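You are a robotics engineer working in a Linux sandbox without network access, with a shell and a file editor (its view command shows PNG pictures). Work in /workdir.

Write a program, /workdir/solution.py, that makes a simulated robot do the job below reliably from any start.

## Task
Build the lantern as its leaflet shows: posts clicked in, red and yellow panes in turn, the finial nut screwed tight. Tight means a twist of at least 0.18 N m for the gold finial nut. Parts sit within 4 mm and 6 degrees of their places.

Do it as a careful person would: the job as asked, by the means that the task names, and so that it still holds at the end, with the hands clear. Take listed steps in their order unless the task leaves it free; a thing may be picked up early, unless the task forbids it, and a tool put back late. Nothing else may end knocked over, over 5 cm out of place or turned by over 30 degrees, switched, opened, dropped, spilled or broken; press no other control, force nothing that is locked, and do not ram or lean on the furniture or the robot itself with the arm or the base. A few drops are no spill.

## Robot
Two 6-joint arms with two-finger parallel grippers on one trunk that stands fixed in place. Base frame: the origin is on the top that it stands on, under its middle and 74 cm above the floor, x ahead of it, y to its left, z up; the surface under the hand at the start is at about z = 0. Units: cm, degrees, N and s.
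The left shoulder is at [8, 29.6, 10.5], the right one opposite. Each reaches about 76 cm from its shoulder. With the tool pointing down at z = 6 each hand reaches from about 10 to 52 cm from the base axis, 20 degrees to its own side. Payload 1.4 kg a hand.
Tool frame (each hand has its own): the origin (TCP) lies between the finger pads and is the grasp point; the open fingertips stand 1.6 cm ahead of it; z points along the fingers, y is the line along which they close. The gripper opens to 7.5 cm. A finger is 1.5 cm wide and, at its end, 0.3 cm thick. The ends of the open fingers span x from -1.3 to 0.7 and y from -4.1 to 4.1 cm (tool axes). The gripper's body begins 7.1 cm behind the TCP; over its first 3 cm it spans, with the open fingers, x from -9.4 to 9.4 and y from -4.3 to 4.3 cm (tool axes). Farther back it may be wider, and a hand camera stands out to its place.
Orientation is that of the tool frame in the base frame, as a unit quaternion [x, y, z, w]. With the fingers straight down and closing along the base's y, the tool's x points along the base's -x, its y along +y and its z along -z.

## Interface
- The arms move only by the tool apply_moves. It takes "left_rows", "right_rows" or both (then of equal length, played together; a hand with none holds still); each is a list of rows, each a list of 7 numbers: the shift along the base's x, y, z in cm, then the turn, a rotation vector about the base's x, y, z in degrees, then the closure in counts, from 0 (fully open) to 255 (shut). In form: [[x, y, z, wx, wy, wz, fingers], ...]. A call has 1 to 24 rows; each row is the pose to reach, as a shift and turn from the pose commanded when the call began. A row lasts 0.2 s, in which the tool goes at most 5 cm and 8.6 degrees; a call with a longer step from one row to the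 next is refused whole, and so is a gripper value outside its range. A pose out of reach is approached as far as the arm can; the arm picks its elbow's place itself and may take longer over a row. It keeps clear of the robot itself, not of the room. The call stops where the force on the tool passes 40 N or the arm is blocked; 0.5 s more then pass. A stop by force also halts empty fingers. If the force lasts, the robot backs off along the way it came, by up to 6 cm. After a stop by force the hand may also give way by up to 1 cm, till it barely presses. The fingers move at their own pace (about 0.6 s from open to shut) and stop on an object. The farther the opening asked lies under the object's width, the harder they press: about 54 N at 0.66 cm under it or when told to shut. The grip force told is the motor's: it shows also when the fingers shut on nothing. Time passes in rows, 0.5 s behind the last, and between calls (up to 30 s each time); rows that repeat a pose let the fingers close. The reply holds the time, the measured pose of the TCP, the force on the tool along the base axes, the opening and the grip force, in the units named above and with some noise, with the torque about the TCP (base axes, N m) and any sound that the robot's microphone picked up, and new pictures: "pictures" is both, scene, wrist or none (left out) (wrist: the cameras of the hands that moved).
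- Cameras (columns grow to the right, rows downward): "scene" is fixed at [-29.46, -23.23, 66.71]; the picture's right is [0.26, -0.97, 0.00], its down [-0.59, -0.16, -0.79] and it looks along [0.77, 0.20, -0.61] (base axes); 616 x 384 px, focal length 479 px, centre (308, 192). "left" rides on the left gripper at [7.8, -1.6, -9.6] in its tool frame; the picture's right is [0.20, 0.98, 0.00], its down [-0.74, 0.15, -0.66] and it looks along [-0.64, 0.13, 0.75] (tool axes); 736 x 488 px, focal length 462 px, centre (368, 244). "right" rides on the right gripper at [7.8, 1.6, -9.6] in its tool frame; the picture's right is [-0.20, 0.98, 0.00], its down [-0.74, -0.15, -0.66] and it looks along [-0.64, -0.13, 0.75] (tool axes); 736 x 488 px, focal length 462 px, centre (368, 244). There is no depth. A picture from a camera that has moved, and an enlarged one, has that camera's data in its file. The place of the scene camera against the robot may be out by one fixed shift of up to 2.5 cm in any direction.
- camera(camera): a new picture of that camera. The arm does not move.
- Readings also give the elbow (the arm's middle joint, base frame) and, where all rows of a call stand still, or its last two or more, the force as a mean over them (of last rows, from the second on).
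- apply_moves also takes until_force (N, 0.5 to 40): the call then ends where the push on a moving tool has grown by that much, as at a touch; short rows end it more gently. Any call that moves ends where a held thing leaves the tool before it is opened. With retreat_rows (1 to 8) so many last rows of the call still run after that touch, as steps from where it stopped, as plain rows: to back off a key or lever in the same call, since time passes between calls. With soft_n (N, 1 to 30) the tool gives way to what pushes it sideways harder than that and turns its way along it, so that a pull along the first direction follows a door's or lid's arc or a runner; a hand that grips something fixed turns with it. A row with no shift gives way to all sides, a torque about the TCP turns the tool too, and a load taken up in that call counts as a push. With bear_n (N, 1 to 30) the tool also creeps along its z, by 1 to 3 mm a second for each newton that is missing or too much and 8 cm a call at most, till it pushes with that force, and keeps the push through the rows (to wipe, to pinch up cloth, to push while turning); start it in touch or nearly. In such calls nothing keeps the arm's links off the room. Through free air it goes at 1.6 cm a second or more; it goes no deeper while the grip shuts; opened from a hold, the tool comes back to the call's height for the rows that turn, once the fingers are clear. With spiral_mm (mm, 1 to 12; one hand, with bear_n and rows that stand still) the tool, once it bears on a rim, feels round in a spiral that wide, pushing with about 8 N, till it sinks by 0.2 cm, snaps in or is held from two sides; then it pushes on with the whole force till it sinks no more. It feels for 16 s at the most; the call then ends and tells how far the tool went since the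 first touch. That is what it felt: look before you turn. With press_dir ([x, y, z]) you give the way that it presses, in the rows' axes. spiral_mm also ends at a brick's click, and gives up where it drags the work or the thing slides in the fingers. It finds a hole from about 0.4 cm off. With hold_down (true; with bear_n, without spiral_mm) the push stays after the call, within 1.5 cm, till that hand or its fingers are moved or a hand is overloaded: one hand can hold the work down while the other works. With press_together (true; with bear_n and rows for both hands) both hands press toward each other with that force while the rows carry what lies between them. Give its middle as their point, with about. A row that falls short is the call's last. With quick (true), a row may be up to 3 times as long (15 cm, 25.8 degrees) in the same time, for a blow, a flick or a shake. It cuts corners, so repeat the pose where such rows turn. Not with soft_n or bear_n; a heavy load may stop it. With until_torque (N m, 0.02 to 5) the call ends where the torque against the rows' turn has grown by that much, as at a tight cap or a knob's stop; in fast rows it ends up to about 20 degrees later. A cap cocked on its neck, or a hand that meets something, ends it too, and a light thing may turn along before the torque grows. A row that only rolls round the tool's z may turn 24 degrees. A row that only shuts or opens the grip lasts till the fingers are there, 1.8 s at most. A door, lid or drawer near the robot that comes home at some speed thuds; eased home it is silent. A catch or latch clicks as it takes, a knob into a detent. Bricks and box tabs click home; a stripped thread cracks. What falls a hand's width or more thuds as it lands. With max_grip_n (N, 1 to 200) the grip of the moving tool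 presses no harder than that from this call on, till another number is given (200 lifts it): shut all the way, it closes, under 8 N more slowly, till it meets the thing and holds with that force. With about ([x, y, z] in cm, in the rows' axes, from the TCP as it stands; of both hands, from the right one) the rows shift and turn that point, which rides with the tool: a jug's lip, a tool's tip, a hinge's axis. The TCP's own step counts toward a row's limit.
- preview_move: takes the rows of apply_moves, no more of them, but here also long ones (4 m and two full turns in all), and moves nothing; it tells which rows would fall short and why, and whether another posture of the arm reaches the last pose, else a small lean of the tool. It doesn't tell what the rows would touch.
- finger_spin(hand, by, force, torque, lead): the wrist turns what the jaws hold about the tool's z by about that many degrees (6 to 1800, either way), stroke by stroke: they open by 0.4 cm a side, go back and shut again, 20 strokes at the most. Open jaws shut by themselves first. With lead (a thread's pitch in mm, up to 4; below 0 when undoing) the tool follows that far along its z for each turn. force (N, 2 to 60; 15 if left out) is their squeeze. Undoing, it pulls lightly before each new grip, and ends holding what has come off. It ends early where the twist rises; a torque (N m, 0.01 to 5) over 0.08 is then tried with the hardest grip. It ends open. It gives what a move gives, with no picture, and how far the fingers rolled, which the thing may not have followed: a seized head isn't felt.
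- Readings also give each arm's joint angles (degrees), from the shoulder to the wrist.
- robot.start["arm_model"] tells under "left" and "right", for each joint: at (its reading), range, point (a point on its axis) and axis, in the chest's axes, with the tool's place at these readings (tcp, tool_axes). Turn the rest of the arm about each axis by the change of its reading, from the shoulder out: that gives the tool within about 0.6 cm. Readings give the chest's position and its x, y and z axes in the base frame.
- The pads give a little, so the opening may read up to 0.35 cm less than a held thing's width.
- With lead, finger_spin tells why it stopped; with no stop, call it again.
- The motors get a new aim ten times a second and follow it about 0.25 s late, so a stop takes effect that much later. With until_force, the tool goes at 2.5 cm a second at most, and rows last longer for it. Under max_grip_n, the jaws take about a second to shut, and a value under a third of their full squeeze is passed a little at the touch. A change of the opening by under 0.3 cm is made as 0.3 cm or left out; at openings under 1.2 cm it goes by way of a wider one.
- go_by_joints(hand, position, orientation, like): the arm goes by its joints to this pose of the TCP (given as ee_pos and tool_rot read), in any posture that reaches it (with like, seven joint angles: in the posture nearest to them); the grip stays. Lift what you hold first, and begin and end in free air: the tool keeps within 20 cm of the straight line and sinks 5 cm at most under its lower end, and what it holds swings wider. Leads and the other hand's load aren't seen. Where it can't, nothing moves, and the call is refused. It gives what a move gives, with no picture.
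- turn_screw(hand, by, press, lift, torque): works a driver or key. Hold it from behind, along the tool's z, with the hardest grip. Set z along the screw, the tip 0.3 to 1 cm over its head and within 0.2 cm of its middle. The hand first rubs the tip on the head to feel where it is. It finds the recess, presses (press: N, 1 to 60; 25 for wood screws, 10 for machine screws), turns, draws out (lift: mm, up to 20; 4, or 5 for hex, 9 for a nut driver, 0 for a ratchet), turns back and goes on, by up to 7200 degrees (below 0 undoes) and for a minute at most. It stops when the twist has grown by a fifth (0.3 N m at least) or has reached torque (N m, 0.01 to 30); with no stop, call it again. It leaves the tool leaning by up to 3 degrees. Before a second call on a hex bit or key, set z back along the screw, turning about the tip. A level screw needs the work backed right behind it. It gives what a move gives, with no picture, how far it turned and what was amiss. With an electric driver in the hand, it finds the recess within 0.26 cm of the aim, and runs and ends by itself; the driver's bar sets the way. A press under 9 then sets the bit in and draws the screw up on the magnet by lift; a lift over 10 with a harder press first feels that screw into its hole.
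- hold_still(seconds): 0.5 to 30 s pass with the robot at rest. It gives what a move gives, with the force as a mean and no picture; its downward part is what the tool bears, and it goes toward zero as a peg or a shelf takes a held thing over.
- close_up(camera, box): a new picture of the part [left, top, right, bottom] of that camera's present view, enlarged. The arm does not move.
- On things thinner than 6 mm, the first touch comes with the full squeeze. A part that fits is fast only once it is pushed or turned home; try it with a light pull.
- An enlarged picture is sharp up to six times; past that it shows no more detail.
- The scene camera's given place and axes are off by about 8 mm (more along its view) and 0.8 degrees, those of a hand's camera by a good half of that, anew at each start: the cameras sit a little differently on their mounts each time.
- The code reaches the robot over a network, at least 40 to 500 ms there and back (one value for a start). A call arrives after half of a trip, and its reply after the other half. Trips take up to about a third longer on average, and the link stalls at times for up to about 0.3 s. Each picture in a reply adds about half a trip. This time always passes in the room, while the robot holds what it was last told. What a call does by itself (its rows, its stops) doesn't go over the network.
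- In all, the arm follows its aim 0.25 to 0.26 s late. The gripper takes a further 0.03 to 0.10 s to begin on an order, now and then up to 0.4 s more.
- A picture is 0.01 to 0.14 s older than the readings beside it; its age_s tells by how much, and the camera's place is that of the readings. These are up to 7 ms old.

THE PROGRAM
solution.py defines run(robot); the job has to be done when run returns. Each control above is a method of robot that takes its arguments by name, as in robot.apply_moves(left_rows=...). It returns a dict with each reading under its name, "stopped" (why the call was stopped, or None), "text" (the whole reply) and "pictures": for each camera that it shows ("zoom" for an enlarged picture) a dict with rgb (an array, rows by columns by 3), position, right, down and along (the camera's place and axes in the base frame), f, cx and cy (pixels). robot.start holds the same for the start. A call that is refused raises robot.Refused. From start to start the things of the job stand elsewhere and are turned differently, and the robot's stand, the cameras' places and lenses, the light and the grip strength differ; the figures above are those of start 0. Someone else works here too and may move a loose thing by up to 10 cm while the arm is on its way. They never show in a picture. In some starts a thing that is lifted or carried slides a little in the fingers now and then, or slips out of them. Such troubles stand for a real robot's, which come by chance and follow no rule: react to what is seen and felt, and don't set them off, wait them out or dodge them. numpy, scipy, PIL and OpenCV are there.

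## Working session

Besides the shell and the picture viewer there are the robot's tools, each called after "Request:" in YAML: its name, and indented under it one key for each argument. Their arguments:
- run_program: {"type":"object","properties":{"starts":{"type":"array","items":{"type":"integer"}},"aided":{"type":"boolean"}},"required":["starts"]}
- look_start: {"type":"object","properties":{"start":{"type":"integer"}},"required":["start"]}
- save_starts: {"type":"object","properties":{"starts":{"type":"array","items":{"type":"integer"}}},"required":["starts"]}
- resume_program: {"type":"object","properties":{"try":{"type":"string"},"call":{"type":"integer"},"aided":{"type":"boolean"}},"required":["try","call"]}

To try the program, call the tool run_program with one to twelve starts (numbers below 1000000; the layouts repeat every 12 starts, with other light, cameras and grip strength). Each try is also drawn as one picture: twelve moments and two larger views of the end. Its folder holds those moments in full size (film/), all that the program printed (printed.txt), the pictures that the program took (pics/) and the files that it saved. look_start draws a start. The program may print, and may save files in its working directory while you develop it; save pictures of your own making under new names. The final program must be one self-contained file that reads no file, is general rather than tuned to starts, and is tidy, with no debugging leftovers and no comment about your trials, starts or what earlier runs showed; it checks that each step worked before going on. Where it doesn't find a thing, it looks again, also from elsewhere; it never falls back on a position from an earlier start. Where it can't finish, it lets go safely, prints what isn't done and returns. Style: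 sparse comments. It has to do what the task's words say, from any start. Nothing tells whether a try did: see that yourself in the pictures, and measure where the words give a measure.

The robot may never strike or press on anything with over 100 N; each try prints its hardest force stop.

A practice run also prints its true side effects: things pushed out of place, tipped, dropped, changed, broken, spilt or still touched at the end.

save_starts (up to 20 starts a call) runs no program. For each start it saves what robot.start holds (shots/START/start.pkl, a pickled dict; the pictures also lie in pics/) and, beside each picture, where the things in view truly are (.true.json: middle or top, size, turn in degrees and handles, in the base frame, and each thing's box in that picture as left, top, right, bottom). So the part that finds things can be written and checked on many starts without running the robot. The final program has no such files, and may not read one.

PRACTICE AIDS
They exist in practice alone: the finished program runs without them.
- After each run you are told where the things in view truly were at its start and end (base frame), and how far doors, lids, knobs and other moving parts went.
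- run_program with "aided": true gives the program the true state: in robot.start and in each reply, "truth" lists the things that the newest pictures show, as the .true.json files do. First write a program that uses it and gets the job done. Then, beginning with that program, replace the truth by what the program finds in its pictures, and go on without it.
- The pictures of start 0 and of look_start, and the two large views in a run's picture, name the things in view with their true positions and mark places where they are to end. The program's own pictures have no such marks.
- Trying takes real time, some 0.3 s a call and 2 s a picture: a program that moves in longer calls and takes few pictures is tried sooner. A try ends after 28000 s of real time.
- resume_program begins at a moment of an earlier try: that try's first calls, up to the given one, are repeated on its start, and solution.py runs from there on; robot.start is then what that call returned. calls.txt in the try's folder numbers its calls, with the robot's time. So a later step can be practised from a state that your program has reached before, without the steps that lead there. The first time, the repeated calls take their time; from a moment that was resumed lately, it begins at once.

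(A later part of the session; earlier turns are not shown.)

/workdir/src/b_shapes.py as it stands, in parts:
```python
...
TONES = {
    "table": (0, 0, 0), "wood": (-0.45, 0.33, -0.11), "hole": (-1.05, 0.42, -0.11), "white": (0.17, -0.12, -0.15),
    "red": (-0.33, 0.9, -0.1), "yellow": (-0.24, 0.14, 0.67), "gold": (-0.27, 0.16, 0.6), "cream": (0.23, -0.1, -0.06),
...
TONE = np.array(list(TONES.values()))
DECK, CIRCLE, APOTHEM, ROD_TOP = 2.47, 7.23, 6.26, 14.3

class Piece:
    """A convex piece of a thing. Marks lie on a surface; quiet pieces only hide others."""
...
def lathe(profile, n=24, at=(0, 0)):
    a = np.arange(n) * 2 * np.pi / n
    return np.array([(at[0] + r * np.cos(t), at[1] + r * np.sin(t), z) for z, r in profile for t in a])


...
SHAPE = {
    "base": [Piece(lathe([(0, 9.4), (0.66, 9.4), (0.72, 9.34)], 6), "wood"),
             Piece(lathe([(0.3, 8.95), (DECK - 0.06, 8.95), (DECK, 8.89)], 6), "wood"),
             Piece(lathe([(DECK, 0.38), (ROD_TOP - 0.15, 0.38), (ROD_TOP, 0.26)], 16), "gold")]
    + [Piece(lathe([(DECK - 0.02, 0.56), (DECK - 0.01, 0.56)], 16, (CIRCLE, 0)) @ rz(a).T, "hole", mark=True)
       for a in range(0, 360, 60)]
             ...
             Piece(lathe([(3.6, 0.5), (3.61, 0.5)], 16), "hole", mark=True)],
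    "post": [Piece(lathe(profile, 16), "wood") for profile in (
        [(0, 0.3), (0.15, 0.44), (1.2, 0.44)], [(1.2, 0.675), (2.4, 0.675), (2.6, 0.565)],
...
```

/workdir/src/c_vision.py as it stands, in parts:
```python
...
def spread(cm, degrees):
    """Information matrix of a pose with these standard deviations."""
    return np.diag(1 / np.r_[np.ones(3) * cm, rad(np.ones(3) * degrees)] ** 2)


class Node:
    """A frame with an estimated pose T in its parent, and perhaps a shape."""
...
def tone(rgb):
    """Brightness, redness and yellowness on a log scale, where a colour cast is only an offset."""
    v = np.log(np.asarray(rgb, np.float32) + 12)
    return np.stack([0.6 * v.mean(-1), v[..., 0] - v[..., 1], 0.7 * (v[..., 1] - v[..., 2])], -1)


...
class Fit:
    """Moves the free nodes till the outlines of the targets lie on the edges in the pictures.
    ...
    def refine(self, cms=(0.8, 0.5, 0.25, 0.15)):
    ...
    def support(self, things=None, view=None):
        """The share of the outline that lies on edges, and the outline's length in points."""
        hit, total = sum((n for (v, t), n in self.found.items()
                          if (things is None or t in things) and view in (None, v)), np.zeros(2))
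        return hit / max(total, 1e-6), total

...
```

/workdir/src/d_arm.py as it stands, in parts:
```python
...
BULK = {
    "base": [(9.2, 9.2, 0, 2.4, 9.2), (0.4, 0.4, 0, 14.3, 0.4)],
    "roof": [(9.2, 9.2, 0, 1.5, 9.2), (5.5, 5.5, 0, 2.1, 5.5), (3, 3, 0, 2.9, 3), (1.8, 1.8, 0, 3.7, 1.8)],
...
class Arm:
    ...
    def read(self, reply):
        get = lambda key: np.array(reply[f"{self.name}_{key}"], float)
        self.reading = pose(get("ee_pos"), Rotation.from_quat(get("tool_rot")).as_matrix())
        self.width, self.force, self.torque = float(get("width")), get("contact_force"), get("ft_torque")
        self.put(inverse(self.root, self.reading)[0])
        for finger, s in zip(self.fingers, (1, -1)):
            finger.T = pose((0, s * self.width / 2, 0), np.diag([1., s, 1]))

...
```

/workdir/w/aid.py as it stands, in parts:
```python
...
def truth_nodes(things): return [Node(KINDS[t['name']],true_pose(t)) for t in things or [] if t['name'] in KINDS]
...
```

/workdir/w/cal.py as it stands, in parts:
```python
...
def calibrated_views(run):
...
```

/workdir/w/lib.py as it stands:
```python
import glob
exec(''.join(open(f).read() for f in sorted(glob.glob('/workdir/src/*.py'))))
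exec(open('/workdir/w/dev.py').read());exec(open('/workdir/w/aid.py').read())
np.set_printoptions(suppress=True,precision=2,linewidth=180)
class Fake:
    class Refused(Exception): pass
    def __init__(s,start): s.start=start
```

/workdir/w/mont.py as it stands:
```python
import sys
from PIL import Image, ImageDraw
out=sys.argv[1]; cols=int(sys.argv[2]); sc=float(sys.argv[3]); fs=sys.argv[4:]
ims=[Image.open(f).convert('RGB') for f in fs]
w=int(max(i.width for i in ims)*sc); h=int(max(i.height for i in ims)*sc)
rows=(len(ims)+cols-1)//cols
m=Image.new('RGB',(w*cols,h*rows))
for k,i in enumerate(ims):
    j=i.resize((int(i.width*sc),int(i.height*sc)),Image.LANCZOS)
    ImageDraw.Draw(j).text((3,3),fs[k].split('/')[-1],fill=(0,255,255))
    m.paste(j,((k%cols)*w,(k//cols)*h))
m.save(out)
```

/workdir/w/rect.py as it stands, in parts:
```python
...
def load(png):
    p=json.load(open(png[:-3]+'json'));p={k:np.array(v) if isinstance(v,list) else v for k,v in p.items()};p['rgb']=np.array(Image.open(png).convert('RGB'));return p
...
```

```bash
cd /workdir && cat runs/010_start7/printed.txt | cut -c1-330; ls runs/010_start7
```

```text
mount left [  0.89 203.92]
mount right [  0.6  202.66]
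calib 8 0.9 [-0.19  0.16] [[ 1.4  0.5 -0.1  2.8 -0.5 -1.4]
 [-0.7  0.2  0.4  0.8  1.7 -0.3]]
9.330365204726021 right 25.000000000000004
watch 118 406 1.0 4.1 10.6 [-0.15 -0.88 -0.45]
[27] pre ring: 0.94:91 all 0.94:91 palm[-3.5, 1.5, 0.9, -0.1, -0.1, -0.0] ring[3.2, -0.0, 0.1, 0.0, 0.0, -0.0]
[31] at ring: 0.73:146 all 0.73:146 palm[0.0, -0.5, -0.3, -0.0, -0.0, -0.0] ring[-0.2, -0.5, -0.0, 0.0, -0.0, -0.0]
[32] closed right pos [16.74 -4.23  3.88] lag [-0.7 -0.5 -0.1] F [ 0.1 -0.3 -0.4] [-0.11, 0.0, 0.09] tq [ 0.03 -0.06 -0.02] w 3.9 []
[33] lifted right pos [16.78 -4.23  6.68] lag [-0.3 -0.5 -2.1] F [-0.8  0.3 -2.5]  tq [ 0.04 -0.01  0.02] w 3.9 []
[38] over ring: 0.93:346/0.86:134 all 0.91:480 | 0.96:233/0.31:41 all 0.86:275 palm[-1.3, 1.3, 1.4, -0.1, 0.3, 0.2] palm[1.6, 0.2, -1.4, 0.1, 0.4, -0.2] base[0.6, -0.2, 0.0, -0.0, -0.0, 0.2] ring[0.5, -0.0, 0.2, -0.4, -0.3, -0.0]
[41] hover ring: 0.92:354/0.86:136 all 0.90:491 | 0.96:230/0.34:41 all 0.87:271 palm[-0.8, -0.4, -0.5, 0.2, 0.0, -0.1] palm[-0.1, 0.6, -0.0, 0.0, 0.1, 0.0] base[0.3, 0.4, -0.0, -0.0, -0.0, -0.2] ring[0.0, 0.0, 0.1, -0.0, -0.0, -0.0]
  miss [ 0.13 -0.1   0.04] tilt 0.2 ([31.7, -10.83, 16.93], [31.9, -10.8, 16.9], 10.0, 0, [14.7, 19.1])
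[44] hover ring: 0.92:359/0.85:136 all 0.90:495 | 0.96:230/0.34:40 all 0.87:270 palm[0.0, -0.3, -0.1, -0.0, 0.0, -0.0] palm[-0.2, 0.2, -0.0, 0.0, 0.0, 0.0] base[0.0, -0.0, -0.0, -0.0, -0.0, 0.0] ring[0.0, 0.0, 0.0, 0.0, -0.0, -0.0]
  miss [0.02 0.02 0.04] tilt 0.3 ([31.81, -10.94, 16.93], [32.0, -10.9, 16.9], 10.0, 0, [14.7, 19.1])
[45] down 11.3 at 11.25 right pos [ 31.9  -10.53  18.2 ] lag [-0.2 -1.1 -0.5] F [0.  2.7 2.6]  tq [-0.04  0.   -0.06] w 3.9 []
[46] down 10 at 10.01 right pos [ 31.88 -10.44  16.96] lag [-0.5 -0.3  0.1] F [0.8 2.9 2. ]  tq [-0.05 -0.05  0.  ] w 3.9 []
[47] down 7 at 7.08 right pos [ 31.92 -10.4   14.03] lag [-0.2 -0.2  0.8] F [ 0.  -0.3  0.8]  tq [-0.05 -0.03 -0.01] w 3.9 []
[48] down 3.5 at 3.59 right pos [ 31.92 -10.32  10.53] lag [-0.4  0.4  0.8] F [-1.7  1.   1.7]  tq [-0.05 -0.04 -0.04] w 3.9 []
[49] down 0.3 at 0.32 right pos [ 31.88 -10.24   7.26] lag [-1.   0.9  0.2] F [-0.9  0.5  2. ]  tq [-0.08 -0.07 -0.01] w 3.9 []
[50] open right pos [ 31.91 -10.28   7.21] lag [-0.7  0.5 -0.3] F [-1.1 -0.1  1.8] [-1.09, 0.57, 1.38] tq [-0.03  0.01 -0.01] w 6.4 []
[53] done ring: 0.97:183/0.92:59 all 0.96:243 | 0.96:412/0.99:74 all 0.97:487 palm[-0.9, -0.2, -0.4, 0.2, 0.1, 0.1] palm[1.6, 0.5, 0.8, -0.5, 0.1, -0.1] base[-1.2, -0.8, -0.0, 0.0, 0.0, 0.2] ring[1.3, 0.1, -1.3, 0.8, -0.2, 0.5]
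  seated [0.06 0.1  0.14] 1.0 ([31.81, -10.76, 4.81], [32.0, -11.0, 4.8], 10.0, 0, [2.6, 7.0]) ([31.76, -10.82, 7.15], [32.0, -11.0, 7.2], -90.0, 0, [0.0, 14.3])
12.135420639935607 right 25.000000000000004
watch 0 24 0.67 -6.8 -inf [-0.11 -0.87 -0.49]
[57] pre post: 0.96:83 all 0.94:444 palm[3.2, -0.7, 5.8, 0.4, 0.9, 0.0] post rack[-0.4, -0.8, 0.1, -0.0, 0.0, 0.4]
[60] at post: 0.98:93 all 0.93:409 palm[0.7, -0.4, -0.4, -0.1, -0.1, 0.1] post rack[-0.8, -0.4, -0.0, 0.0, -0.0, -0.1]
[63] closed right pos [26.86 16.21  9.6 ] lag [-0.7  0.5 -1.2] F [2.6 5.9 1.9] [2.72, 5.26, 2.18] tq [-0.03  0.01 -0.01] w 1.3 []
[64] lifted right pos [26.9  16.22 12.76] lag [-0.3  0.6  0.4] F [-3.2 -7.5 -3.9]  tq [ 0.08 -0.01  0.03] w 1.3 []
[68] over post: 0.97:199/0.57:50 all 0.88:349 | 0.00:0/0.00:0 all 0.00:0 palm[-1.2, 0.9, -0.5, -0.3, 0.1, 0.1] palm[0.0, 0.0, 0.0, 0.0, 0.0, 0.0] base[1.2, -0.3, -0.0, 0.0, -0.0, -0.2] post[-0.2, -0.1, 0.8, -0.1, 0.7, -0.0]
[73] hover post: 0.88:233/0.76:53 all 0.87:411 | 0.00:0/0.00:0 all 0.00:0 palm[-0.1, -0.3, -0.2, -0.1, 0.2, 0.0] palm[0.0, 0.0, 0.0, 0.0, 0.0, 0.0] base[-0.2, -0.2, -0.0, 0.0, 0.0, -0.0] post[0.5, -0.2, 1.0, 0.0, 0.7, -0.0]
  miss [ 0.01  0.1  -0.09] tilt 0.6 ([31.74, -18.27, 7.56], [32.1, -18.3, 7.4], -150.0, 0, [2.9, 11.9])
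[77] hover post: 0.92:232/0.71:54 all 0.87:412 | 0.00:0/0.00:0 all 0.00:0 palm[-0.1, -0.2, -0.3, 0.2, 0.0, -0.1] palm[0.0, 0.0, 0.0, 0.0, 0.0, 0.0] base[-0.2, -0.1, -0.0, -0.0, 0.0, 0.1] post[0.2, -0.1, 0.5, 0.1, 0.7, -0.0]
  miss [-0.01  0.11 -0.11] tilt 0.8 ([31.73, -18.24, 7.57], [32.2, -18.3, 7.4], -150.0, 1, [2.9, 11.9])
[81] hover post: 0.88:238/0.75:47 all 0.86:412 | 0.00:0/0.00:0 all 0.00:0 palm[0.1, -0.3, -0.0, 0.1, 0.0, 0.0] palm[0.0, 0.0, 0.0, 0.0, 0.0, 0.0] base[-0.3, -0.1, 0.0, -0.0, 0.0, 0.1] post[0.2, 0.0, 0.4, 0.1, 0.3, -0.0]
  miss [ 0.04  0.04 -0.05] tilt 0.3 ([31.72, -18.14, 7.52], [32.2, -18.2, 7.3], -150.0, 1, [2.8, 11.8])
[82] down 1 at [-0.11 -0.07  1.01] right pos [ 32.47 -17.97   9.91] lag [-0.9 -0.3  0.1] F [0.2 0.2 1. ]  tq [-0.03  0.03 -0.01] w 1.3 []
[83] down 0.6 at [-0.13 -0.07  0.67] right pos [ 32.46 -17.98   9.57] lag [-1.  -0.4  0.7] F [-0.1  0.3  1.9]  tq [-0.06  0.08  0.04] w 1.3 []
[84] down 0.2 at [-0.13 -0.11  0.37] right pos [ 32.46 -18.02   9.27] lag [-1.1 -0.8  1.7] F [-0.4  0.8  8.1]  tq [-0.14  0.05 -0.04] w 1.3 []
[85] down -0.2 at [-0.31 -0.2   0.19] right pos [ 32.31 -18.11   9.08] lag [-2.6 -1.7  3.8] F [-3.5 -1.5 15.7]  tq [-0.18 -0.24 -0.03] w 1.3 ['heard: snap']
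[86] down -0.6 at [-0.36 -0.23 -0.09] right pos [ 32.25 -18.14   8.81] lag [-3.3 -2.   5.1] F [-4.9 -0.9 21.5]  tq [-0.29  0.28  0.05] w 1.3 []
[87] down -1 at [-0.5  -0.21 -0.3 ] right pos [ 32.13 -18.11   8.59] lag [-4.5 -1.8  6.9] F [-6.  -1.7 27.1]  tq [-0.25  0.2   0.03] w 1.3 []
[88] down -1.5 at [-0.25 -0.07  0.13] right pos [ 32.23 -18.04   9.04] lag [0. 0. 0.] F [-5.5 -2.9 16.5]  tq [-0.04 -0.19  0.03] w 1.3 ['stops so far: 1, the hardest at 42 N', 'stopped in row 2 (right hand): the force on the tool passed its limit at 42 N (the readings are from after the stop); the commanded pose is now the measu
[89] down -2 at [-0.2  -0.06  0.09] right pos [ 32.24 -18.03   9.  ] lag [0. 0. 0.] F [-6.5 -2.4 16.4]  tq [-0.04 -0.22  0.01] w 1.3 ['stops so far: 2, the hardest at 47 N', 'stopped in row 6 (right hand): the force on the tool passed its limit at 47 N (the readings are from after the stop); the commanded pose is now the measure
[90] down -2.5 at [-0.19 -0.04  0.06] right pos [ 32.22 -18.03   8.98] lag [0. 0. 0.] F [-5.3 -3.2 17.2]  tq [ 0.08 -0.2   0.01] w 1.3 ['stops so far: 3, the hardest at 52 N', 'stopped in row 6 (right hand): the force on the tool passed its limit at 52 N (the readings are from after the stop); the commanded pose is now the measu
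[92] open right pos [ 32.32 -18.06   9.15] lag [-2.5 -1.2  2.5] F [-0.7  0.5 -0.8] [-0.63, 0.08, 0.3] tq [ 0.    0.   -0.02] w 3.38 ['stops so far: 3, the hardest at 52 N']
[95] done post: 0.00:0/0.00:0 all 0.00:0 | 0.97:219/0.77:20 all 0.93:343 palm[0.0, 0.0, 0.0, 0.0, 0.0, 0.0] palm[-0.1, 0.5, 0.4, -0.2, -0.1, 0.0] base[0.6, 0.1, 0.0, -0.0, -0.0, -0.1] post[0.2, -1.2, 1.3, -0.4, -0.3, 0.4]
  seated [-0.34 -0.06  0.38] 0.6 ([31.49, -18.21, 6.15], [32.0, -18.2, 5.9], -150.0, 0, [1.4, 10.4]) ([31.7, -10.92, 7.15], [32.0, -11.0, 7.2], -90.0, 0, [0.0, 14.3])
12.143101508614148 left 25.000000000000004
watch 0 172 0.0 -4.7 -inf [ 0.32  0.49 -0.81]
[99] pre post: 1.00:44 all 0.93:162 palm[-3.1, -0.4, -0.1, -0.1, -0.5, -0.1] post rack[-0.5, -2.8, -0.0, -0.0, -0.0, -0.1]
[102] at post: 1.00:51 all 0.93:270 palm[-0.3, -0.4, 0.2, 0.1, -0.0, 0.1] post rack[-0.4, -0.4, 0.0, -0.0, -0.0, 0.4]
[105] closed left pos [42.75 17.26  9.1 ] lag [ 0.3 -0.7 -1.3] F [-1.1  0.  -0.5] [-1.97, 0.52, -0.63] tq [-0.01 -0.03 -0.01] w 1.26 ['stops so far: 3, the hardest at 52 N']
[106] lifted left pos [42.77 17.3  12.04] lag [ 0.5 -0.3 -1.9] F [-1.3 -0.3 -2.8]  tq [-0.04 -0.05 -0.02] w 1.26 ['stops so far: 3, the hardest at 52 N']
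[110] over post: 0.76:183/0.82:77 all 0.76:411 | 0.00:0/0.00:0 all 0.00:0 palm[0.5, -0.9, -1.3, 0.5, 0.6, 0.5] palm[0.0, 0.0, 0.0, 0.0, 0.0, 0.0] base[0.4, 1.3, -0.0, 0.0, -0.0, 1.6] post[-0.1, -0.7, 1.1, 0.7, -0.2, -0.0]
[116] hover post: 0.69:190/0.77:79 all 0.75:443 | 0.00:0/0.00:0 all 0.00:0 palm[0.5, 0.5, 1.7, -0.0, 0.1, 0.4] palm[0.0, 0.0, 0.0, 0.0, 0.0, 0.0] base[0.1, -0.6, 0.0, -0.0, -0.0, 0.7] post[0.0, -0.3, 0.6, 0.7, 0.0, -0.0]
  miss [-0.13  0.17 -0.09] tilt 1.3 ([25.79, -14.99, 7.56], [26.2, -15.2, 7.5], -148.0, 1, [2.9, 12.0])
[120] hover post: 0.62:193/0.64:75 all 0.71:442 | 0.00:0/0.00:0 all 0.00:0 palm[-0.1, 0.1, 0.3, 0.0, -0.0, 0.1] palm[0.0, 0.0, 0.0, 0.0, 0.0, 0.0] base[-0.1, -0.2, 0.0, -0.0, 0.0, 0.2] post[0.0, -0.9, 0.3, -0.2, 0.1, -0.0]
  miss [-0.01 -0.06 -0.02] tilt 0.2 ([25.7, -14.87, 7.49], [26.1, -15.1, 7.4], -147.0, 0, [2.9, 11.9])
[121] down at [0.05 0.05 1.15] left pos [ 25.53 -16.54  10.88] lag [0.1 1.4 9.7] F [-2.   2.9 13.3]  tq [ 0.34  0.21 -0.02] w 1.26 ['stops so far: 3, the hardest at 52 N']
[122] bear at [ 1.27 -2.05  0.88] left pos [ 26.39 -18.12  10.71] lag [  8.7 -14.4   8. ] F [ 0.7 -1.7 12.5] [0.34, -0.05, 13.78] tq [ 0.26  0.09 -0.02] w 1.25 ['stops so far: 3, the hardest at 52 N']
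[123] open left pos [ 25.82 -16.84   9.41] lag [ 3.  -1.6 -5. ] F [-0.2  1.2  0.3] [0.3, 0.6, 3.37] tq [-0.08 -0.07  0.02] w 3.46 ['stops so far: 3, the hardest at 52 N']
[126] done post: 0.67:198/0.07:44 all 0.66:404 | 0.00:0/0.00:0 all 0.00:0 palm[0.0, 0.2, 0.1, -0.0, -0.0, -0.1] palm[0.0, 0.0, 0.0, 0.0, 0.0, 0.0] base[0.1, -0.2, 0.0, 0.0, 0.0, -0.3] post[-1.4, -0.1, -1.0, 0.2, -0.2, -0.2]
  seated [ 0.54 -0.15 -0.42] 1.3 ([26.14, -14.98, 5.35], [32.0, -18.2, 5.9], -150.0, 0, [1.4, 10.4]) ([31.73, -10.97, 7.15], [32.0, -11.0, 7.2], -90.0, 0, [0.0, 14.3])
11.527690559893763 right 29.999999999999996
watch 0 402 0.33 -6.6 -inf [ 0.79 -0.35 -0.5 ]
[130] pre post: 0.89:94 all 0.93:391 palm[2.0, 2.0, 4.4, 0.0, 0.5, -0.2] post rack[0.7, 1.9, 0.1, -0.0, 0.0, -0.3]
[134] at post: 0.92:121 all 0.88:454 palm[0.9, -0.5, 0.9, -0.0, 0.1, 0.0] post rack[-0.4, -0.5, 0.0, 0.0, 0.0, 0.0]
[136] closed right pos [33.77 14.02  9.97] lag [-2.3 -0.4 -5.7] F [0.7 0.8 0.7] [-0.36, -0.15, 0.22] tq [-0.03 -0.01 -0.03] w 1.24 ['stops so far: 3, the hardest at 52 N']
[137] lifted right pos [33.88 13.97 13.09] lag [-1.2 -0.9 -4.5] F [-3.8 -6.3 -3. ]  tq [ 0.05 -0.05 -0.02] w 1.24 ['stops so far: 3, the hardest at 52 N']
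[141] over post: 0.96:174/0.72:81 all 0.90:293 | 0.00:0/0.00:0 all 0.00:0 palm[-0.7, 0.5, -0.8, -0.4, 0.3, -0.1] palm[0.0, 0.0, 0.0, 0.0, 0.0, 0.0] base[0.5, 0.3, -0.0, 0.0, 0.0, -0.8] post[-0.6, -0.4, -0.0, 0.2, 1.5, 0.0]
[147] hover post: 0.88:195/0.74:73 all 0.84:339 | 0.00:0/0.00:0 all 0.00:0 palm[-0.2, 0.0, -0.0, 0.2, 0.1, 0.0] palm[0.0, 0.0, 0.0, 0.0, 0.0, 0.0] base[0.1, -0.0, -0.0, -0.0, 0.0, 0.2] post[-0.3, -0.1, 0.3, -0.0, 0.9, 0.0]
  miss [-0.17  0.03 -0.1 ] tilt 1.0 ([38.29, -14.46, 7.57], [38.6, -14.4, 7.4], -109.0, 1, [2.9, 12.0])
[152] hover post: 0.86:198/0.74:72 all 0.83:346 | 0.00:0/0.00:0 all 0.00:0 palm[0.1, -0.5, -0.5, -0.0, -0.1, 0.1] palm[0.0, 0.0, 0.0, 0.0, 0.0, 0.0] base[-0.5, -0.3, -0.0, 0.0, -0.0, 0.2] post[0.2, -0.1, 0.0, 0.1, 0.4, 0.0]
  miss [-0.07  0.17  0.01] tilt 0.3 ([38.21, -14.49, 7.46], [38.6, -14.5, 7.3], -108.0, 2, [2.8, 11.9])
[156] hover post: 0.94:195/0.71:78 all 0.89:338 | 0.00:0/0.00:0 all 0.00:0 palm[0.2, -0.3, -0.4, -0.2, -0.1, -0.3] palm[0.0, 0.0, 0.0, 0.0, 0.0, 0.0] base[-0.4, -0.1, -0.0, -0.0, -0.0, -0.7] post[0.3, -0.1, 0.1, -0.0, 0.0, -0.0]
  miss [-0.02 -0.03 -0.08] tilt 0.1 ([38.11, -14.32, 7.56], [38.5, -14.3, 7.4], -108.0, 2, [2.9, 11.9])
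[157] down at [-0.14  0.01  0.18] right pos [ 38.75 -13.69   9.6 ] lag [-1.1  0.3 -0.2] F [-0.8 -1.7 13.9]  tq [0.11 0.03 0.01] w 1.24 ['heard: snap', 'stops so far: 3, the hardest at 52 N']
[158] bear at [-0.46 -0.19 -0.57] right pos [ 38.48 -13.87   8.84] lag [-3.8 -1.5 -7.8] F [-7.4 -6.2 28.9] [-5.49, -5.78, 28.1] tq [-0.04  0.24  0.04] w 1.24 ['stops so far: 3, the hardest at 52 N']
[159] open right pos [ 38.68 -13.89   9.7 ] lag [-1.8 -1.7  0.8] F [ 0.8 -0.4 -0.8] [-0.33, -0.4, 0.08] tq [ 0.02 -0.03 -0.02] w 3.46 ['stops so far: 3, the hardest at 52 N']
[162] done post: 0.00:0/0.00:0 all 0.00:0 | 0.87:212/0.92:55 all 0.87:349 palm[0.0, 0.0, 0.0, 0.0, 0.0, 0.0] palm[-0.3, 1.0, 0.4, 0.4, 0.1, 0.2] base[0.9, 0.6, 0.0, -0.0, 0.0, 0.7] post[1.1, -0.7, 0.6, 0.1, 0.8, -0.4]
  seated [-0.18 -0.21  0.32] 1.5 ([37.94, -14.64, 6.09], [38.3, -14.6, 5.9], -107.0, 0, [1.4, 10.4]) ([31.79, -11.02, 7.15], [32.0, -11.0, 7.2], -90.0, 0, [0.0, 14.3])
calls.txt
f027_0_pre_ring.jpg
f031_0_at_ring.jpg
f038_0_over_ring.jpg
f038_1_over_ring.jpg
f041_0_hover_ring.jpg
f041_1_hover_ring.jpg
f044_0_hover_ring.jpg
f044_1_hover_ring.jpg
f053_0_done_ring.jpg
f053_1_done_ring.jpg
f057_0_pre_post.jpg
f060_0_at_post.jpg
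f068_0_over_post.jpg
f068_1_over_post.jpg
f073_0_hover_post.jpg
f073_1_hover_post.jpg
f077_0_hover_post.jpg
f077_1_hover_post.jpg
f081_0_hover_post.jpg
f081_1_hover_post.jpg
f095_0_done_post.jpg
f095_1_done_post.jpg
f099_0_pre_post.jpg
f102_0_at_post.jpg
f110_0_over_post.jpg
f110_1_over_post.jpg
f116_0_hover_post.jpg
f116_1_hover_post.jpg
f120_0_hover_post.jpg
f120_1_hover_post.jpg
f126_0_done_post.jpg
f126_1_done_post.jpg
f130_0_pre_post.jpg
f134_0_at_post.jpg
f141_0_over_post.jpg
f141_1_over_post.jpg
f147_0_hover_post.jpg
f147_1_hover_post.jpg
f152_0_hover_post.jpg
f152_1_hover_post.jpg
f156_0_hover_post.jpg
f156_1_hover_post.jpg
f162_0_done_post.jpg
f162_1_done_post.jpg
film
film.png
pics
printed.txt
solution.py
```

View /workdir/runs/010_start7/film.png

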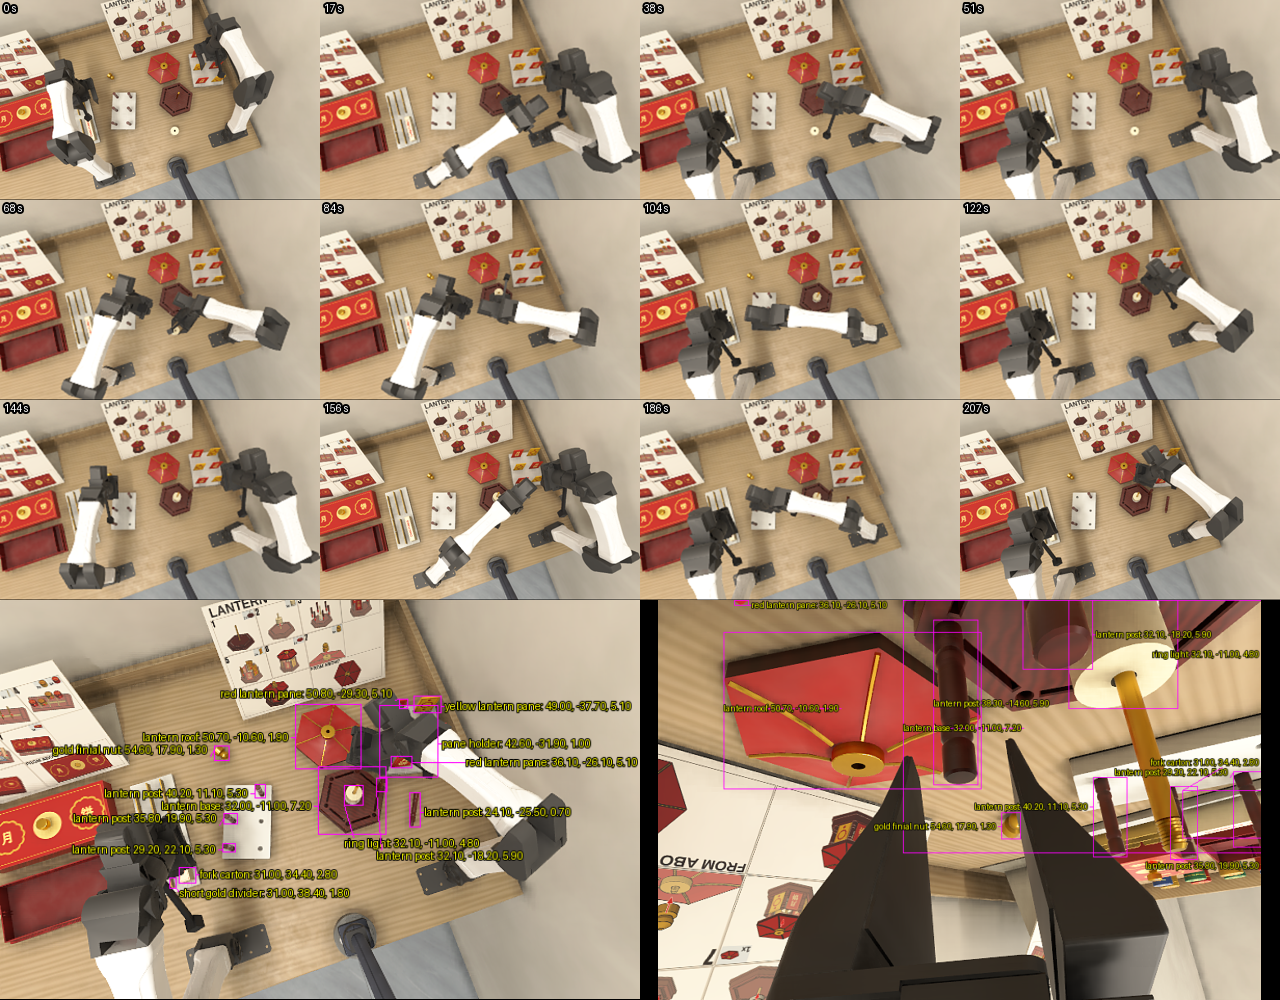

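```bash
cd /workdir && R=runs/010_start7; python3 w/mont.py w/a.png 2 1 $R/f120_0_hover_post.jpg $R/f081_0_hover_post.jpg $R/f156_0_hover_post.jpg $R/f044_1_hover_ring.jpg
```

```text
(no output)
```

View /workdir/w/a.png

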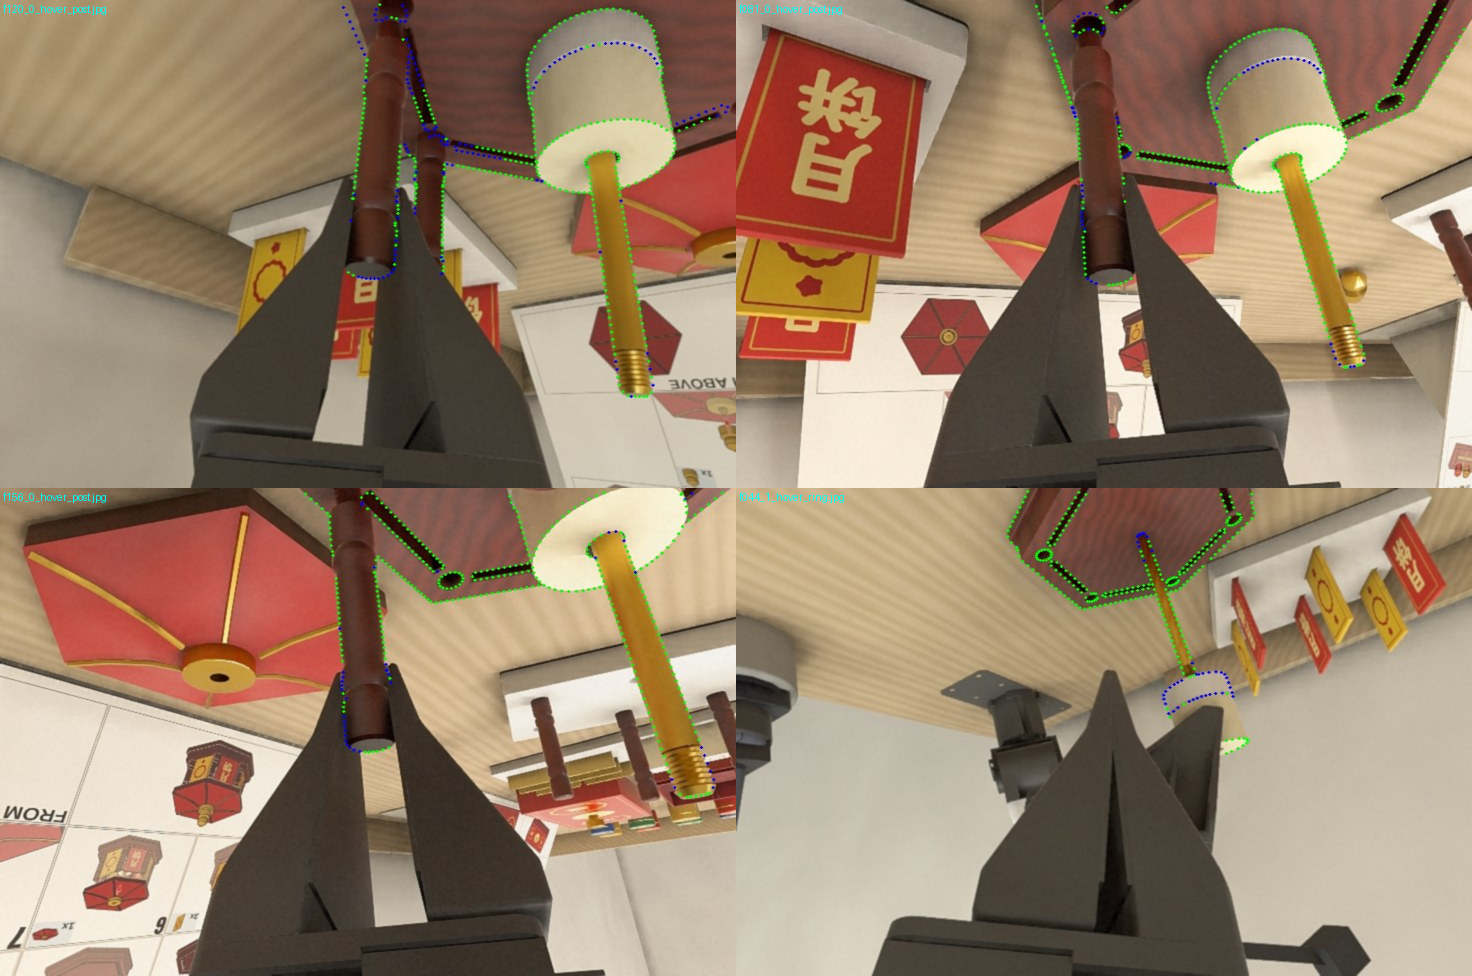

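```bash
cd /workdir && ls runs/010_start7/pics | head -50 | tr '\n' ' '; cat > w/t9.py <<'E'
exec(open('w/lib.py').read())
import os
R='runs/010_start7/'
for f,pts in (('f081_0_hover_post.jpg',[(361,130),(355,70),(420,100),(430,20),(200,200)]),('f120_0_hover_post.jpg',[(385,130),(390,60),(470,90),(480,20),(200,100)]),('f156_0_hover_post.jpg',[(355,90),(350,40),(440,30),(490,50),(480,140)])):
    im=np.array(Image.open(R+f)).astype(float);im=255*(im/255)**(1/.8)
    print([tone(im[y-4:y+5,x-4:x+5].mean((0,1))).round(2).tolist() for x,y in pts])
E
python3 w/t9.py; cat w/cal.py | head -60; cat w/dev.py
```

```text
000_left.json 000_left.png 000_right.json 000_right.png 000_scene.json 000_scene.png 008_left.json 008_left.png 011_left.json 011_left.png 013_left.json 013_left.png 016_left.json 016_left.png 020_right.json 020_right.png 024_right.json 024_right.png 027_right.json 027_right.png 029_right.json 029_right.png 036_right.json 036_right.png 041_right.json 041_right.png 048_scene.json 048_scene.png 049_right.json 049_right.png 050_left.json 050_left.png 052_right.json 052_right.png 053_left.json 053_left.png 055_right.json 055_right.png 056_left.json 056_left.png 066_left.json 066_left.png 067_right.json 067_right.png 073_right.json 073_right.png 076_right.json 076_right.png 083_scene.json 083_scene.png [[2.3499999046325684, 0.5199999809265137, 0.23000000417232513], [2.4000000953674316, 0.5600000023841858, 0.17000000178813934], [2.6500000953674316, 0.4399999976158142, 0.10000000149011612], [2.7100000381469727, 0.4000000059604645, 0.09000000357627869], [3.0, 0.18000000715255737, 0.2199999988079071]]
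[[2.240000009536743, 0.6000000238418579, 0.25], [2.299999952316284, 0.5799999833106995, 0.20000000298023224], [2.490000009536743, 0.4000000059604645, 0.11999999731779099], [2.5299999713897705, 0.4399999976158142, 0.10999999940395355], [2.890000104904175, 0.17000000178813934, 0.23999999463558197]]
[[2.319999933242798, 0.550000011920929, 0.14000000059604645], [2.390000104904175, 0.49000000953674316, 0.12999999523162842], [2.7100000381469727, 0.4300000071525574, 0.10000000149011612], [2.6600000858306885, 0.44999998807907104, 0.09000000357627869], [3.0799999237060547, 0.17000000178813934, 0.20000000298023224]]
exec(open('/workdir/w/lib.py').read())
def rebuild():
    for kind,pieces in shapes(DIM).items(): SHAPE[kind][:]=[Piece(*p) for p in pieces]
def calibrate(fits,names,iters=5,cms=(.15,),prior=0.3,verbose=True):
    d0={n:DIM[n] for n in names}
    for it in range(iters):
        S0=shapes(DIM);D=[]
        for n in names:
            S1=shapes({**DIM,n:DIM[n]+1e-3});D.append({k:[(np.array(a[0],float)-np.array(b[0],float))/1e-3 for a,b in zip(S1[k],S0[k])] for k in S0})
        m=len(names);Hp=np.eye(m)/prior**2;bp=np.array([(d0[n]-DIM[n]) for n in names])/prior**2;sup=[];rs=[]
        for f in fits:
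            f.refine(cms);sup.append(f.support()[0]);n=6*len(f.nodes)
            H=np.zeros((n+m,n+m));b=np.zeros(n+m)
            for i,node in enumerate(f.nodes): H[6*i:6*i+6,6*i:6*i+6]=f.free[node][1];b[6*i:6*i+6]=-f.free[node][1]@twist_of(inv(f.free[node][0])@node.T)
            for o,goal,value,reach,noise in f.jobs:
                uv,J=f.slopes(o,o.normal);C=o.view.project(o.points())[1]
                g=np.c_[o.normal,-(o.normal*C[:,:2]).sum(1)/C[:,2]]*(o.view.f/C[:,2:])@o.view.camera.world()[:3,:3].T
                Jp=np.zeros((len(uv),m));tg=o.tags
                for k,t in enumerate(o.targets):
                    gl=g@t.world()[:3,:3]
                    for j in range(len(t.pieces)):
                        s=(o.who==k)&(tg[:,0]==j)
                        if not s.any(): continue
                        a,c,u=tg[s,1].astype(int),tg[s,2].astype(int),tg[s,3:]
                        for p in range(m):
                            dP=D[p][t.kind][j];Jp[s,p]=(((1-u)*dP[a]+u*dP[c])*gl[s]).sum(1)
                miss=goal-(uv*o.normal).sum(1)[:,None];width=np.maximum(.5*reach*.6**it,1.5*noise)[:,None]
                like=value/(1+(miss/width)**2)**2;k=np.argmax(like,1)[:,None]
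                miss,like=np.take_along_axis(miss,k,1)[:,0],np.take_along_axis(like,k,1)[:,0]
                w=f.share(o)*like*(1.5/width[:,0])**2;JJ=np.c_[J,Jp];H+=JJ.T@(JJ*w[:,None]);b+=JJ.T@(w*miss);rs+=list(miss[like>.2]*o.depth[like>.2]/o.view.f*10)
            K=np.linalg.solve(H[:n,:n],H[:n,n:]);Hp+=H[n:,n:]-H[n:,:n]@K;bp+=b[n:]-K.T@b[:n]
        dp=np.linalg.solve(Hp,bp);sd=np.sqrt(np.diag(np.linalg.inv(Hp)))
        for n,x in zip(names,dp): DIM[n]+=x
        rebuild()
        if verbose: print(it,'support',np.round(np.mean(sup),3),'rms mm',np.round(np.std(rs),3))
    print(', '.join(f'{n}={DIM[n]:.3f}({s:.3f})' for n,s in zip(names,sd)))
def savedim():
    import re,textwrap
    s=open('/workdir/src/b_shapes.py').read()
    t='DIM = dict('+textwrap.fill(', '.join(f'{k}={round(float(v),3)}' for k,v in DIM.items()),110,subsequent_indent=' '*11)+')\n'
    open('/workdir/src/b_shapes.py','w').write(re.sub(r'DIM = dict\(.*?\)\n',t,s,count=1,flags=re.S))
def readpose(d,c): return pose(d[c+'_ee_pos'],Rotation.from_quat(d[c+'_tool_rot']).as_matrix())
def handset(M,w,T=None):
    hand=Node('palm',pose([0,0,100],DOWN) if T is None else T);cam=Node('cam',M,hand)
    return hand,cam,[Node('finger',pose([0,s*w/2,0],np.diag([1.,s,1])),hand) for s in(1,-1)]
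def mount_fit(d,c,more=()):
    p=d['pictures'][c];M=inv(readpose(d,c))@campose(p);hand,cam,fs=handset(M,d[c+'_width'])
    f=Fit([(View(p,cam),fs)],{cam:(M.copy(),spread(.45,.45))},[hand]+fs).rough(1.4).refine((.6,.4,.2,.1))
    return M,cam.T.copy(),f
def load_views(run,kinds=None):
    L=pickle.load(open(run+'/log.pkl','rb'));mt={c:mount_fit(L[0],c) for c in HANDS};out=[]
    for e in L[1:]:
        c=e['cam'];key=list(e['pictures'])[0];p=e['pictures'][key]
        if kinds and e['tag'].split(' ',1)[1] not in kinds: continue
        Tr=campose(p)@inv(mt[c][0]);hand,cam,fs=handset(mt[c][1],e['last'][c+'_width'],Tr)
        out.append(dict(c=c,view=View(p,cam),hand=hand,fs=fs,Tr=Tr,truth=e['truth'],tag=e['tag'],zoom=key=='zoom',q=inverse(np.array([6,30 if c=='left' else -30,10.5]),Tr)[0],start=L[0],run=run))
    return out
from scipy.optimize import least_squares
def calibrated_views(run):
    V=load_views(run)
import pickle,json,glob
from PIL import Image
def loadpng(png):
    p=json.load(open(png[:-3]+'json'));p={k:np.array(v) if isinstance(v,list) else v for k,v in p.items()};p['rgb']=np.array(Image.open(png).convert('RGB'));return p
def campose(p):
    return pose(p['position'],Rotation.from_matrix(np.array([p['right'],p['down'],p['along']]).T).as_matrix())
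def draw(fit,view,S=1,gamma=.8):
    im=(255*(np.clip(view.rgb,0,255)/255)**gamma).astype(np.uint8);im=cv2.resize(im,None,fx=S,fy=S,interpolation=cv2.INTER_CUBIC)
    for o,goal,value,reach,noise in fit.jobs:
        if o.view is not view: continue
        uv=view.project(o.points())[0];miss=goal-(uv*o.normal).sum(1)[:,None]
        hit=((np.abs(miss)<2.5*noise[:,None])&(value>.25)).any(1)
        for u,h in zip(uv,hit):
            cv2.circle(im,tuple(np.round(((u+.5)*S-.5)*8).astype(int)),8,(0,255,0) if h else (0,0,255),-1,cv2.LINE_AA,3)
    return im
def grid(ims,cols,fn,sc=1):
    h=max(i.shape[0] for i in ims);w=max(i.shape[1] for i in ims);rows=-(-len(ims)//cols)
    m=np.zeros((rows*h,cols*w,3),np.uint8)
    for k,i in enumerate(ims): m[k//cols*h:k//cols*h+i.shape[0],k%cols*w:k%cols*w+i.shape[1]]=i
    if sc!=1: m=cv2.resize(m,None,fx=sc,fy=sc,interpolation=cv2.INTER_AREA)
    Image.fromarray(m).save(fn)
def truth_nodes(things):
    out=[]
    for t in things:
        n=t['name'];c=np.array(t['centre']);R=rz(t['yaw'])
        k={'lantern base':'base','lantern roof':'roof','lantern post':'post','red lantern pane':'red','yellow lantern pane':'yellow','ring light':'ring','gold finial nut':'nut'}.get(n)
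        if k and k!='nut': out.append(Node(k,pose([c[0],c[1],t['foot_top_z'][0]],R)))
    return out
```

```bash
cd /workdir && python3 - <<'E'
import re
s=open('src/b_shapes.py').read()
s=s.replace('''"table": (0, 0, 0), "wood": (-0.45, 0.33, -0.11), "hole"''','''"table": (0, 0, 0), "wood": (-0.4, 0.28, -0.11), "post": (-0.66, 0.37, -0.05), "hole"''')
s=s.replace('DECK, CIRCLE, APOTHEM, ROD_TOP = 2.47,','DECK, CIRCLE, APOTHEM, ROD_TOP = 2.6,')
s=s.replace('lathe([(0, 9.4), (0.66, 9.4), (0.72, 9.34)], 6)','lathe([(0.1, 9.4), (0.76, 9.4), (0.82, 9.34)], 6)')
s=s.replace('Piece(lathe(profile, 16), "wood") for profile','Piece(lathe(profile, 16), "post") for profile')
open('src/b_shapes.py','w').write(s)
s=open('src/d_arm.py').read()
s=s.replace('(9.2, 9.2, 0, 2.4, 9.2)','(9.2, 9.2, 0, DECK, 9.2)')
open('src/d_arm.py','w').write(s)
E
cat > w/t10.py <<'E'
exec(open('w/cal.py').read())
for run in ('runs/009_start4','runs/009_start7','runs/009_start0'):
    L=pickle.load(open(run+'/log.pkl','rb'));print([ (e['tag']) for e in L[1:]][:60]);break
E
python3 w/t10.py; sed -n 60,80p w/cal.py
```

```text
['left base', 'left base', 'left base', 'left base', 'left base', 'left base', 'left base', 'left base', 'left base', 'left base', 'left base', 'left base', 'left base', 'left base', 'left roof', 'left roof', 'left post rack', 'left post rack', 'left post rack', 'left ring', 'left ring', 'left ring', 'left ring', 'left nut', 'left nut', 'left nut', 'left nut', 'right base', 'right base', 'right base', 'right base', 'right base', 'right base', 'right base', 'right base', 'right base', 'right base', 'right base', 'right base', 'right base', 'right base', 'right roof', 'right roof', 'right post rack', 'right post rack', 'right post rack', 'right pane rack', 'right pane rack', 'right pane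 rack', 'right ring', 'right ring', 'right ring', 'right ring', 'right nut', 'right nut', 'right nut', 'right nut']
    V=load_views(run)
    for c in HANDS:
        root=np.array([6,30 if c=='left' else -30,10.5]);S=[v for v in V if v['c']==c and v['tag'].endswith('base')][::2]
        for v in S:
            th=truth_nodes(v['truth']);b=[t for t in th if t.kind=='base']
            Fit([(v['view'],b)],{v['hand']:(v['Tr'],spread(.7,3))},th+[v['hand']]+v['fs']).rough(4).refine((1.2,.8,.5,.25,.15))
        Tt=np.array([v['hand'].T for v in S]);q=np.array([v['q'] for v in S])
        err=lambda T:np.c_[(Tt-T)[:,:3,3]*10,4*deg(logm(Tt[:,:3,:3]@T[:,:3,:3].transpose(0,2,1)))]
        model=lambda x,q:forward(root,q+rad(x[:6]))[0]@pose(x[6:9]*.1,expm(rad(x[9:12])))
        x=least_squares(lambda x:np.r_[err(model(x,q)).ravel(),x[:6]/2,x[6:9]/1,x[9:12]/.4],np.zeros(12)).x
        for v in V:
            if v['c']==c: v['Tc']=model(x,v['q']);v['hand'].T=v['Tc'].copy()
    return V
class R0:
    def __init__(s,t): s.things=t
    def of(s,*k): return [t for t in s.things if t.kind in k]
FLAT=np.diag(1/np.r_[.15,.15,.01,rad([.05,.05,1])]**2)
```

```bash
cd /workdir && cat > w/t10.py <<'E'
exec(open('w/cal.py').read())
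B=SHAPE['base'];SHAPE.update(flange=B[:1],body=B[1:2],rod=B[2:3],holes=B[3:9],slots=B[9:])
for run in ('runs/009_start4','runs/009_start0'):
    V=[v for v in calibrated_views(run) if v['tag'].endswith('base')]
    th=truth_nodes(V[0]['truth']);b=[t for t in th if t.kind=='base'][0];b.pieces=[]
    G=[Node(k,np.eye(4),b) for k in ('flange','body','rod','holes','slots')]
    free={g:(np.eye(4),spread([.001,.001,.3 if g.kind!='slots' else .001],.01)) for g in G}
    res=[]
    for v in V:
        f=Fit([(v['view'],G)],{v['hand']:(v['hand'].T.copy(),spread(.3,.5))},G+[v['hand']]+v['fs']).refine()
        for g in G: g.T=np.eye(4)
        f=Fit([(v['view'],G)],{**free,v['hand']:(v['hand'].T.copy(),spread(.3,.5))},G+[v['hand']]+v['fs']).refine((.25,.15,.15))
        res.append([g.T[2,3] for g in G]+[f.support()[0]]+list((v['hand'].T-v['Tc'])[:3,3]))
        for g in G: g.T=np.eye(4)
    print(np.median(res,0),np.std(res,0))
E
python3 w/t10.py
```

```text
[ 0.03  0.03  0.1   0.09 -0.    0.97 -0.03  0.02  0.04] [0.07 0.02 0.07 0.02 0.   0.03 0.09 0.06 0.09]
[ 0.04  0.03  0.13  0.09 -0.    0.97 -0.04  0.01  0.02] [0.05 0.02 0.06 0.02 0.   0.02 0.11 0.1  0.09]
```

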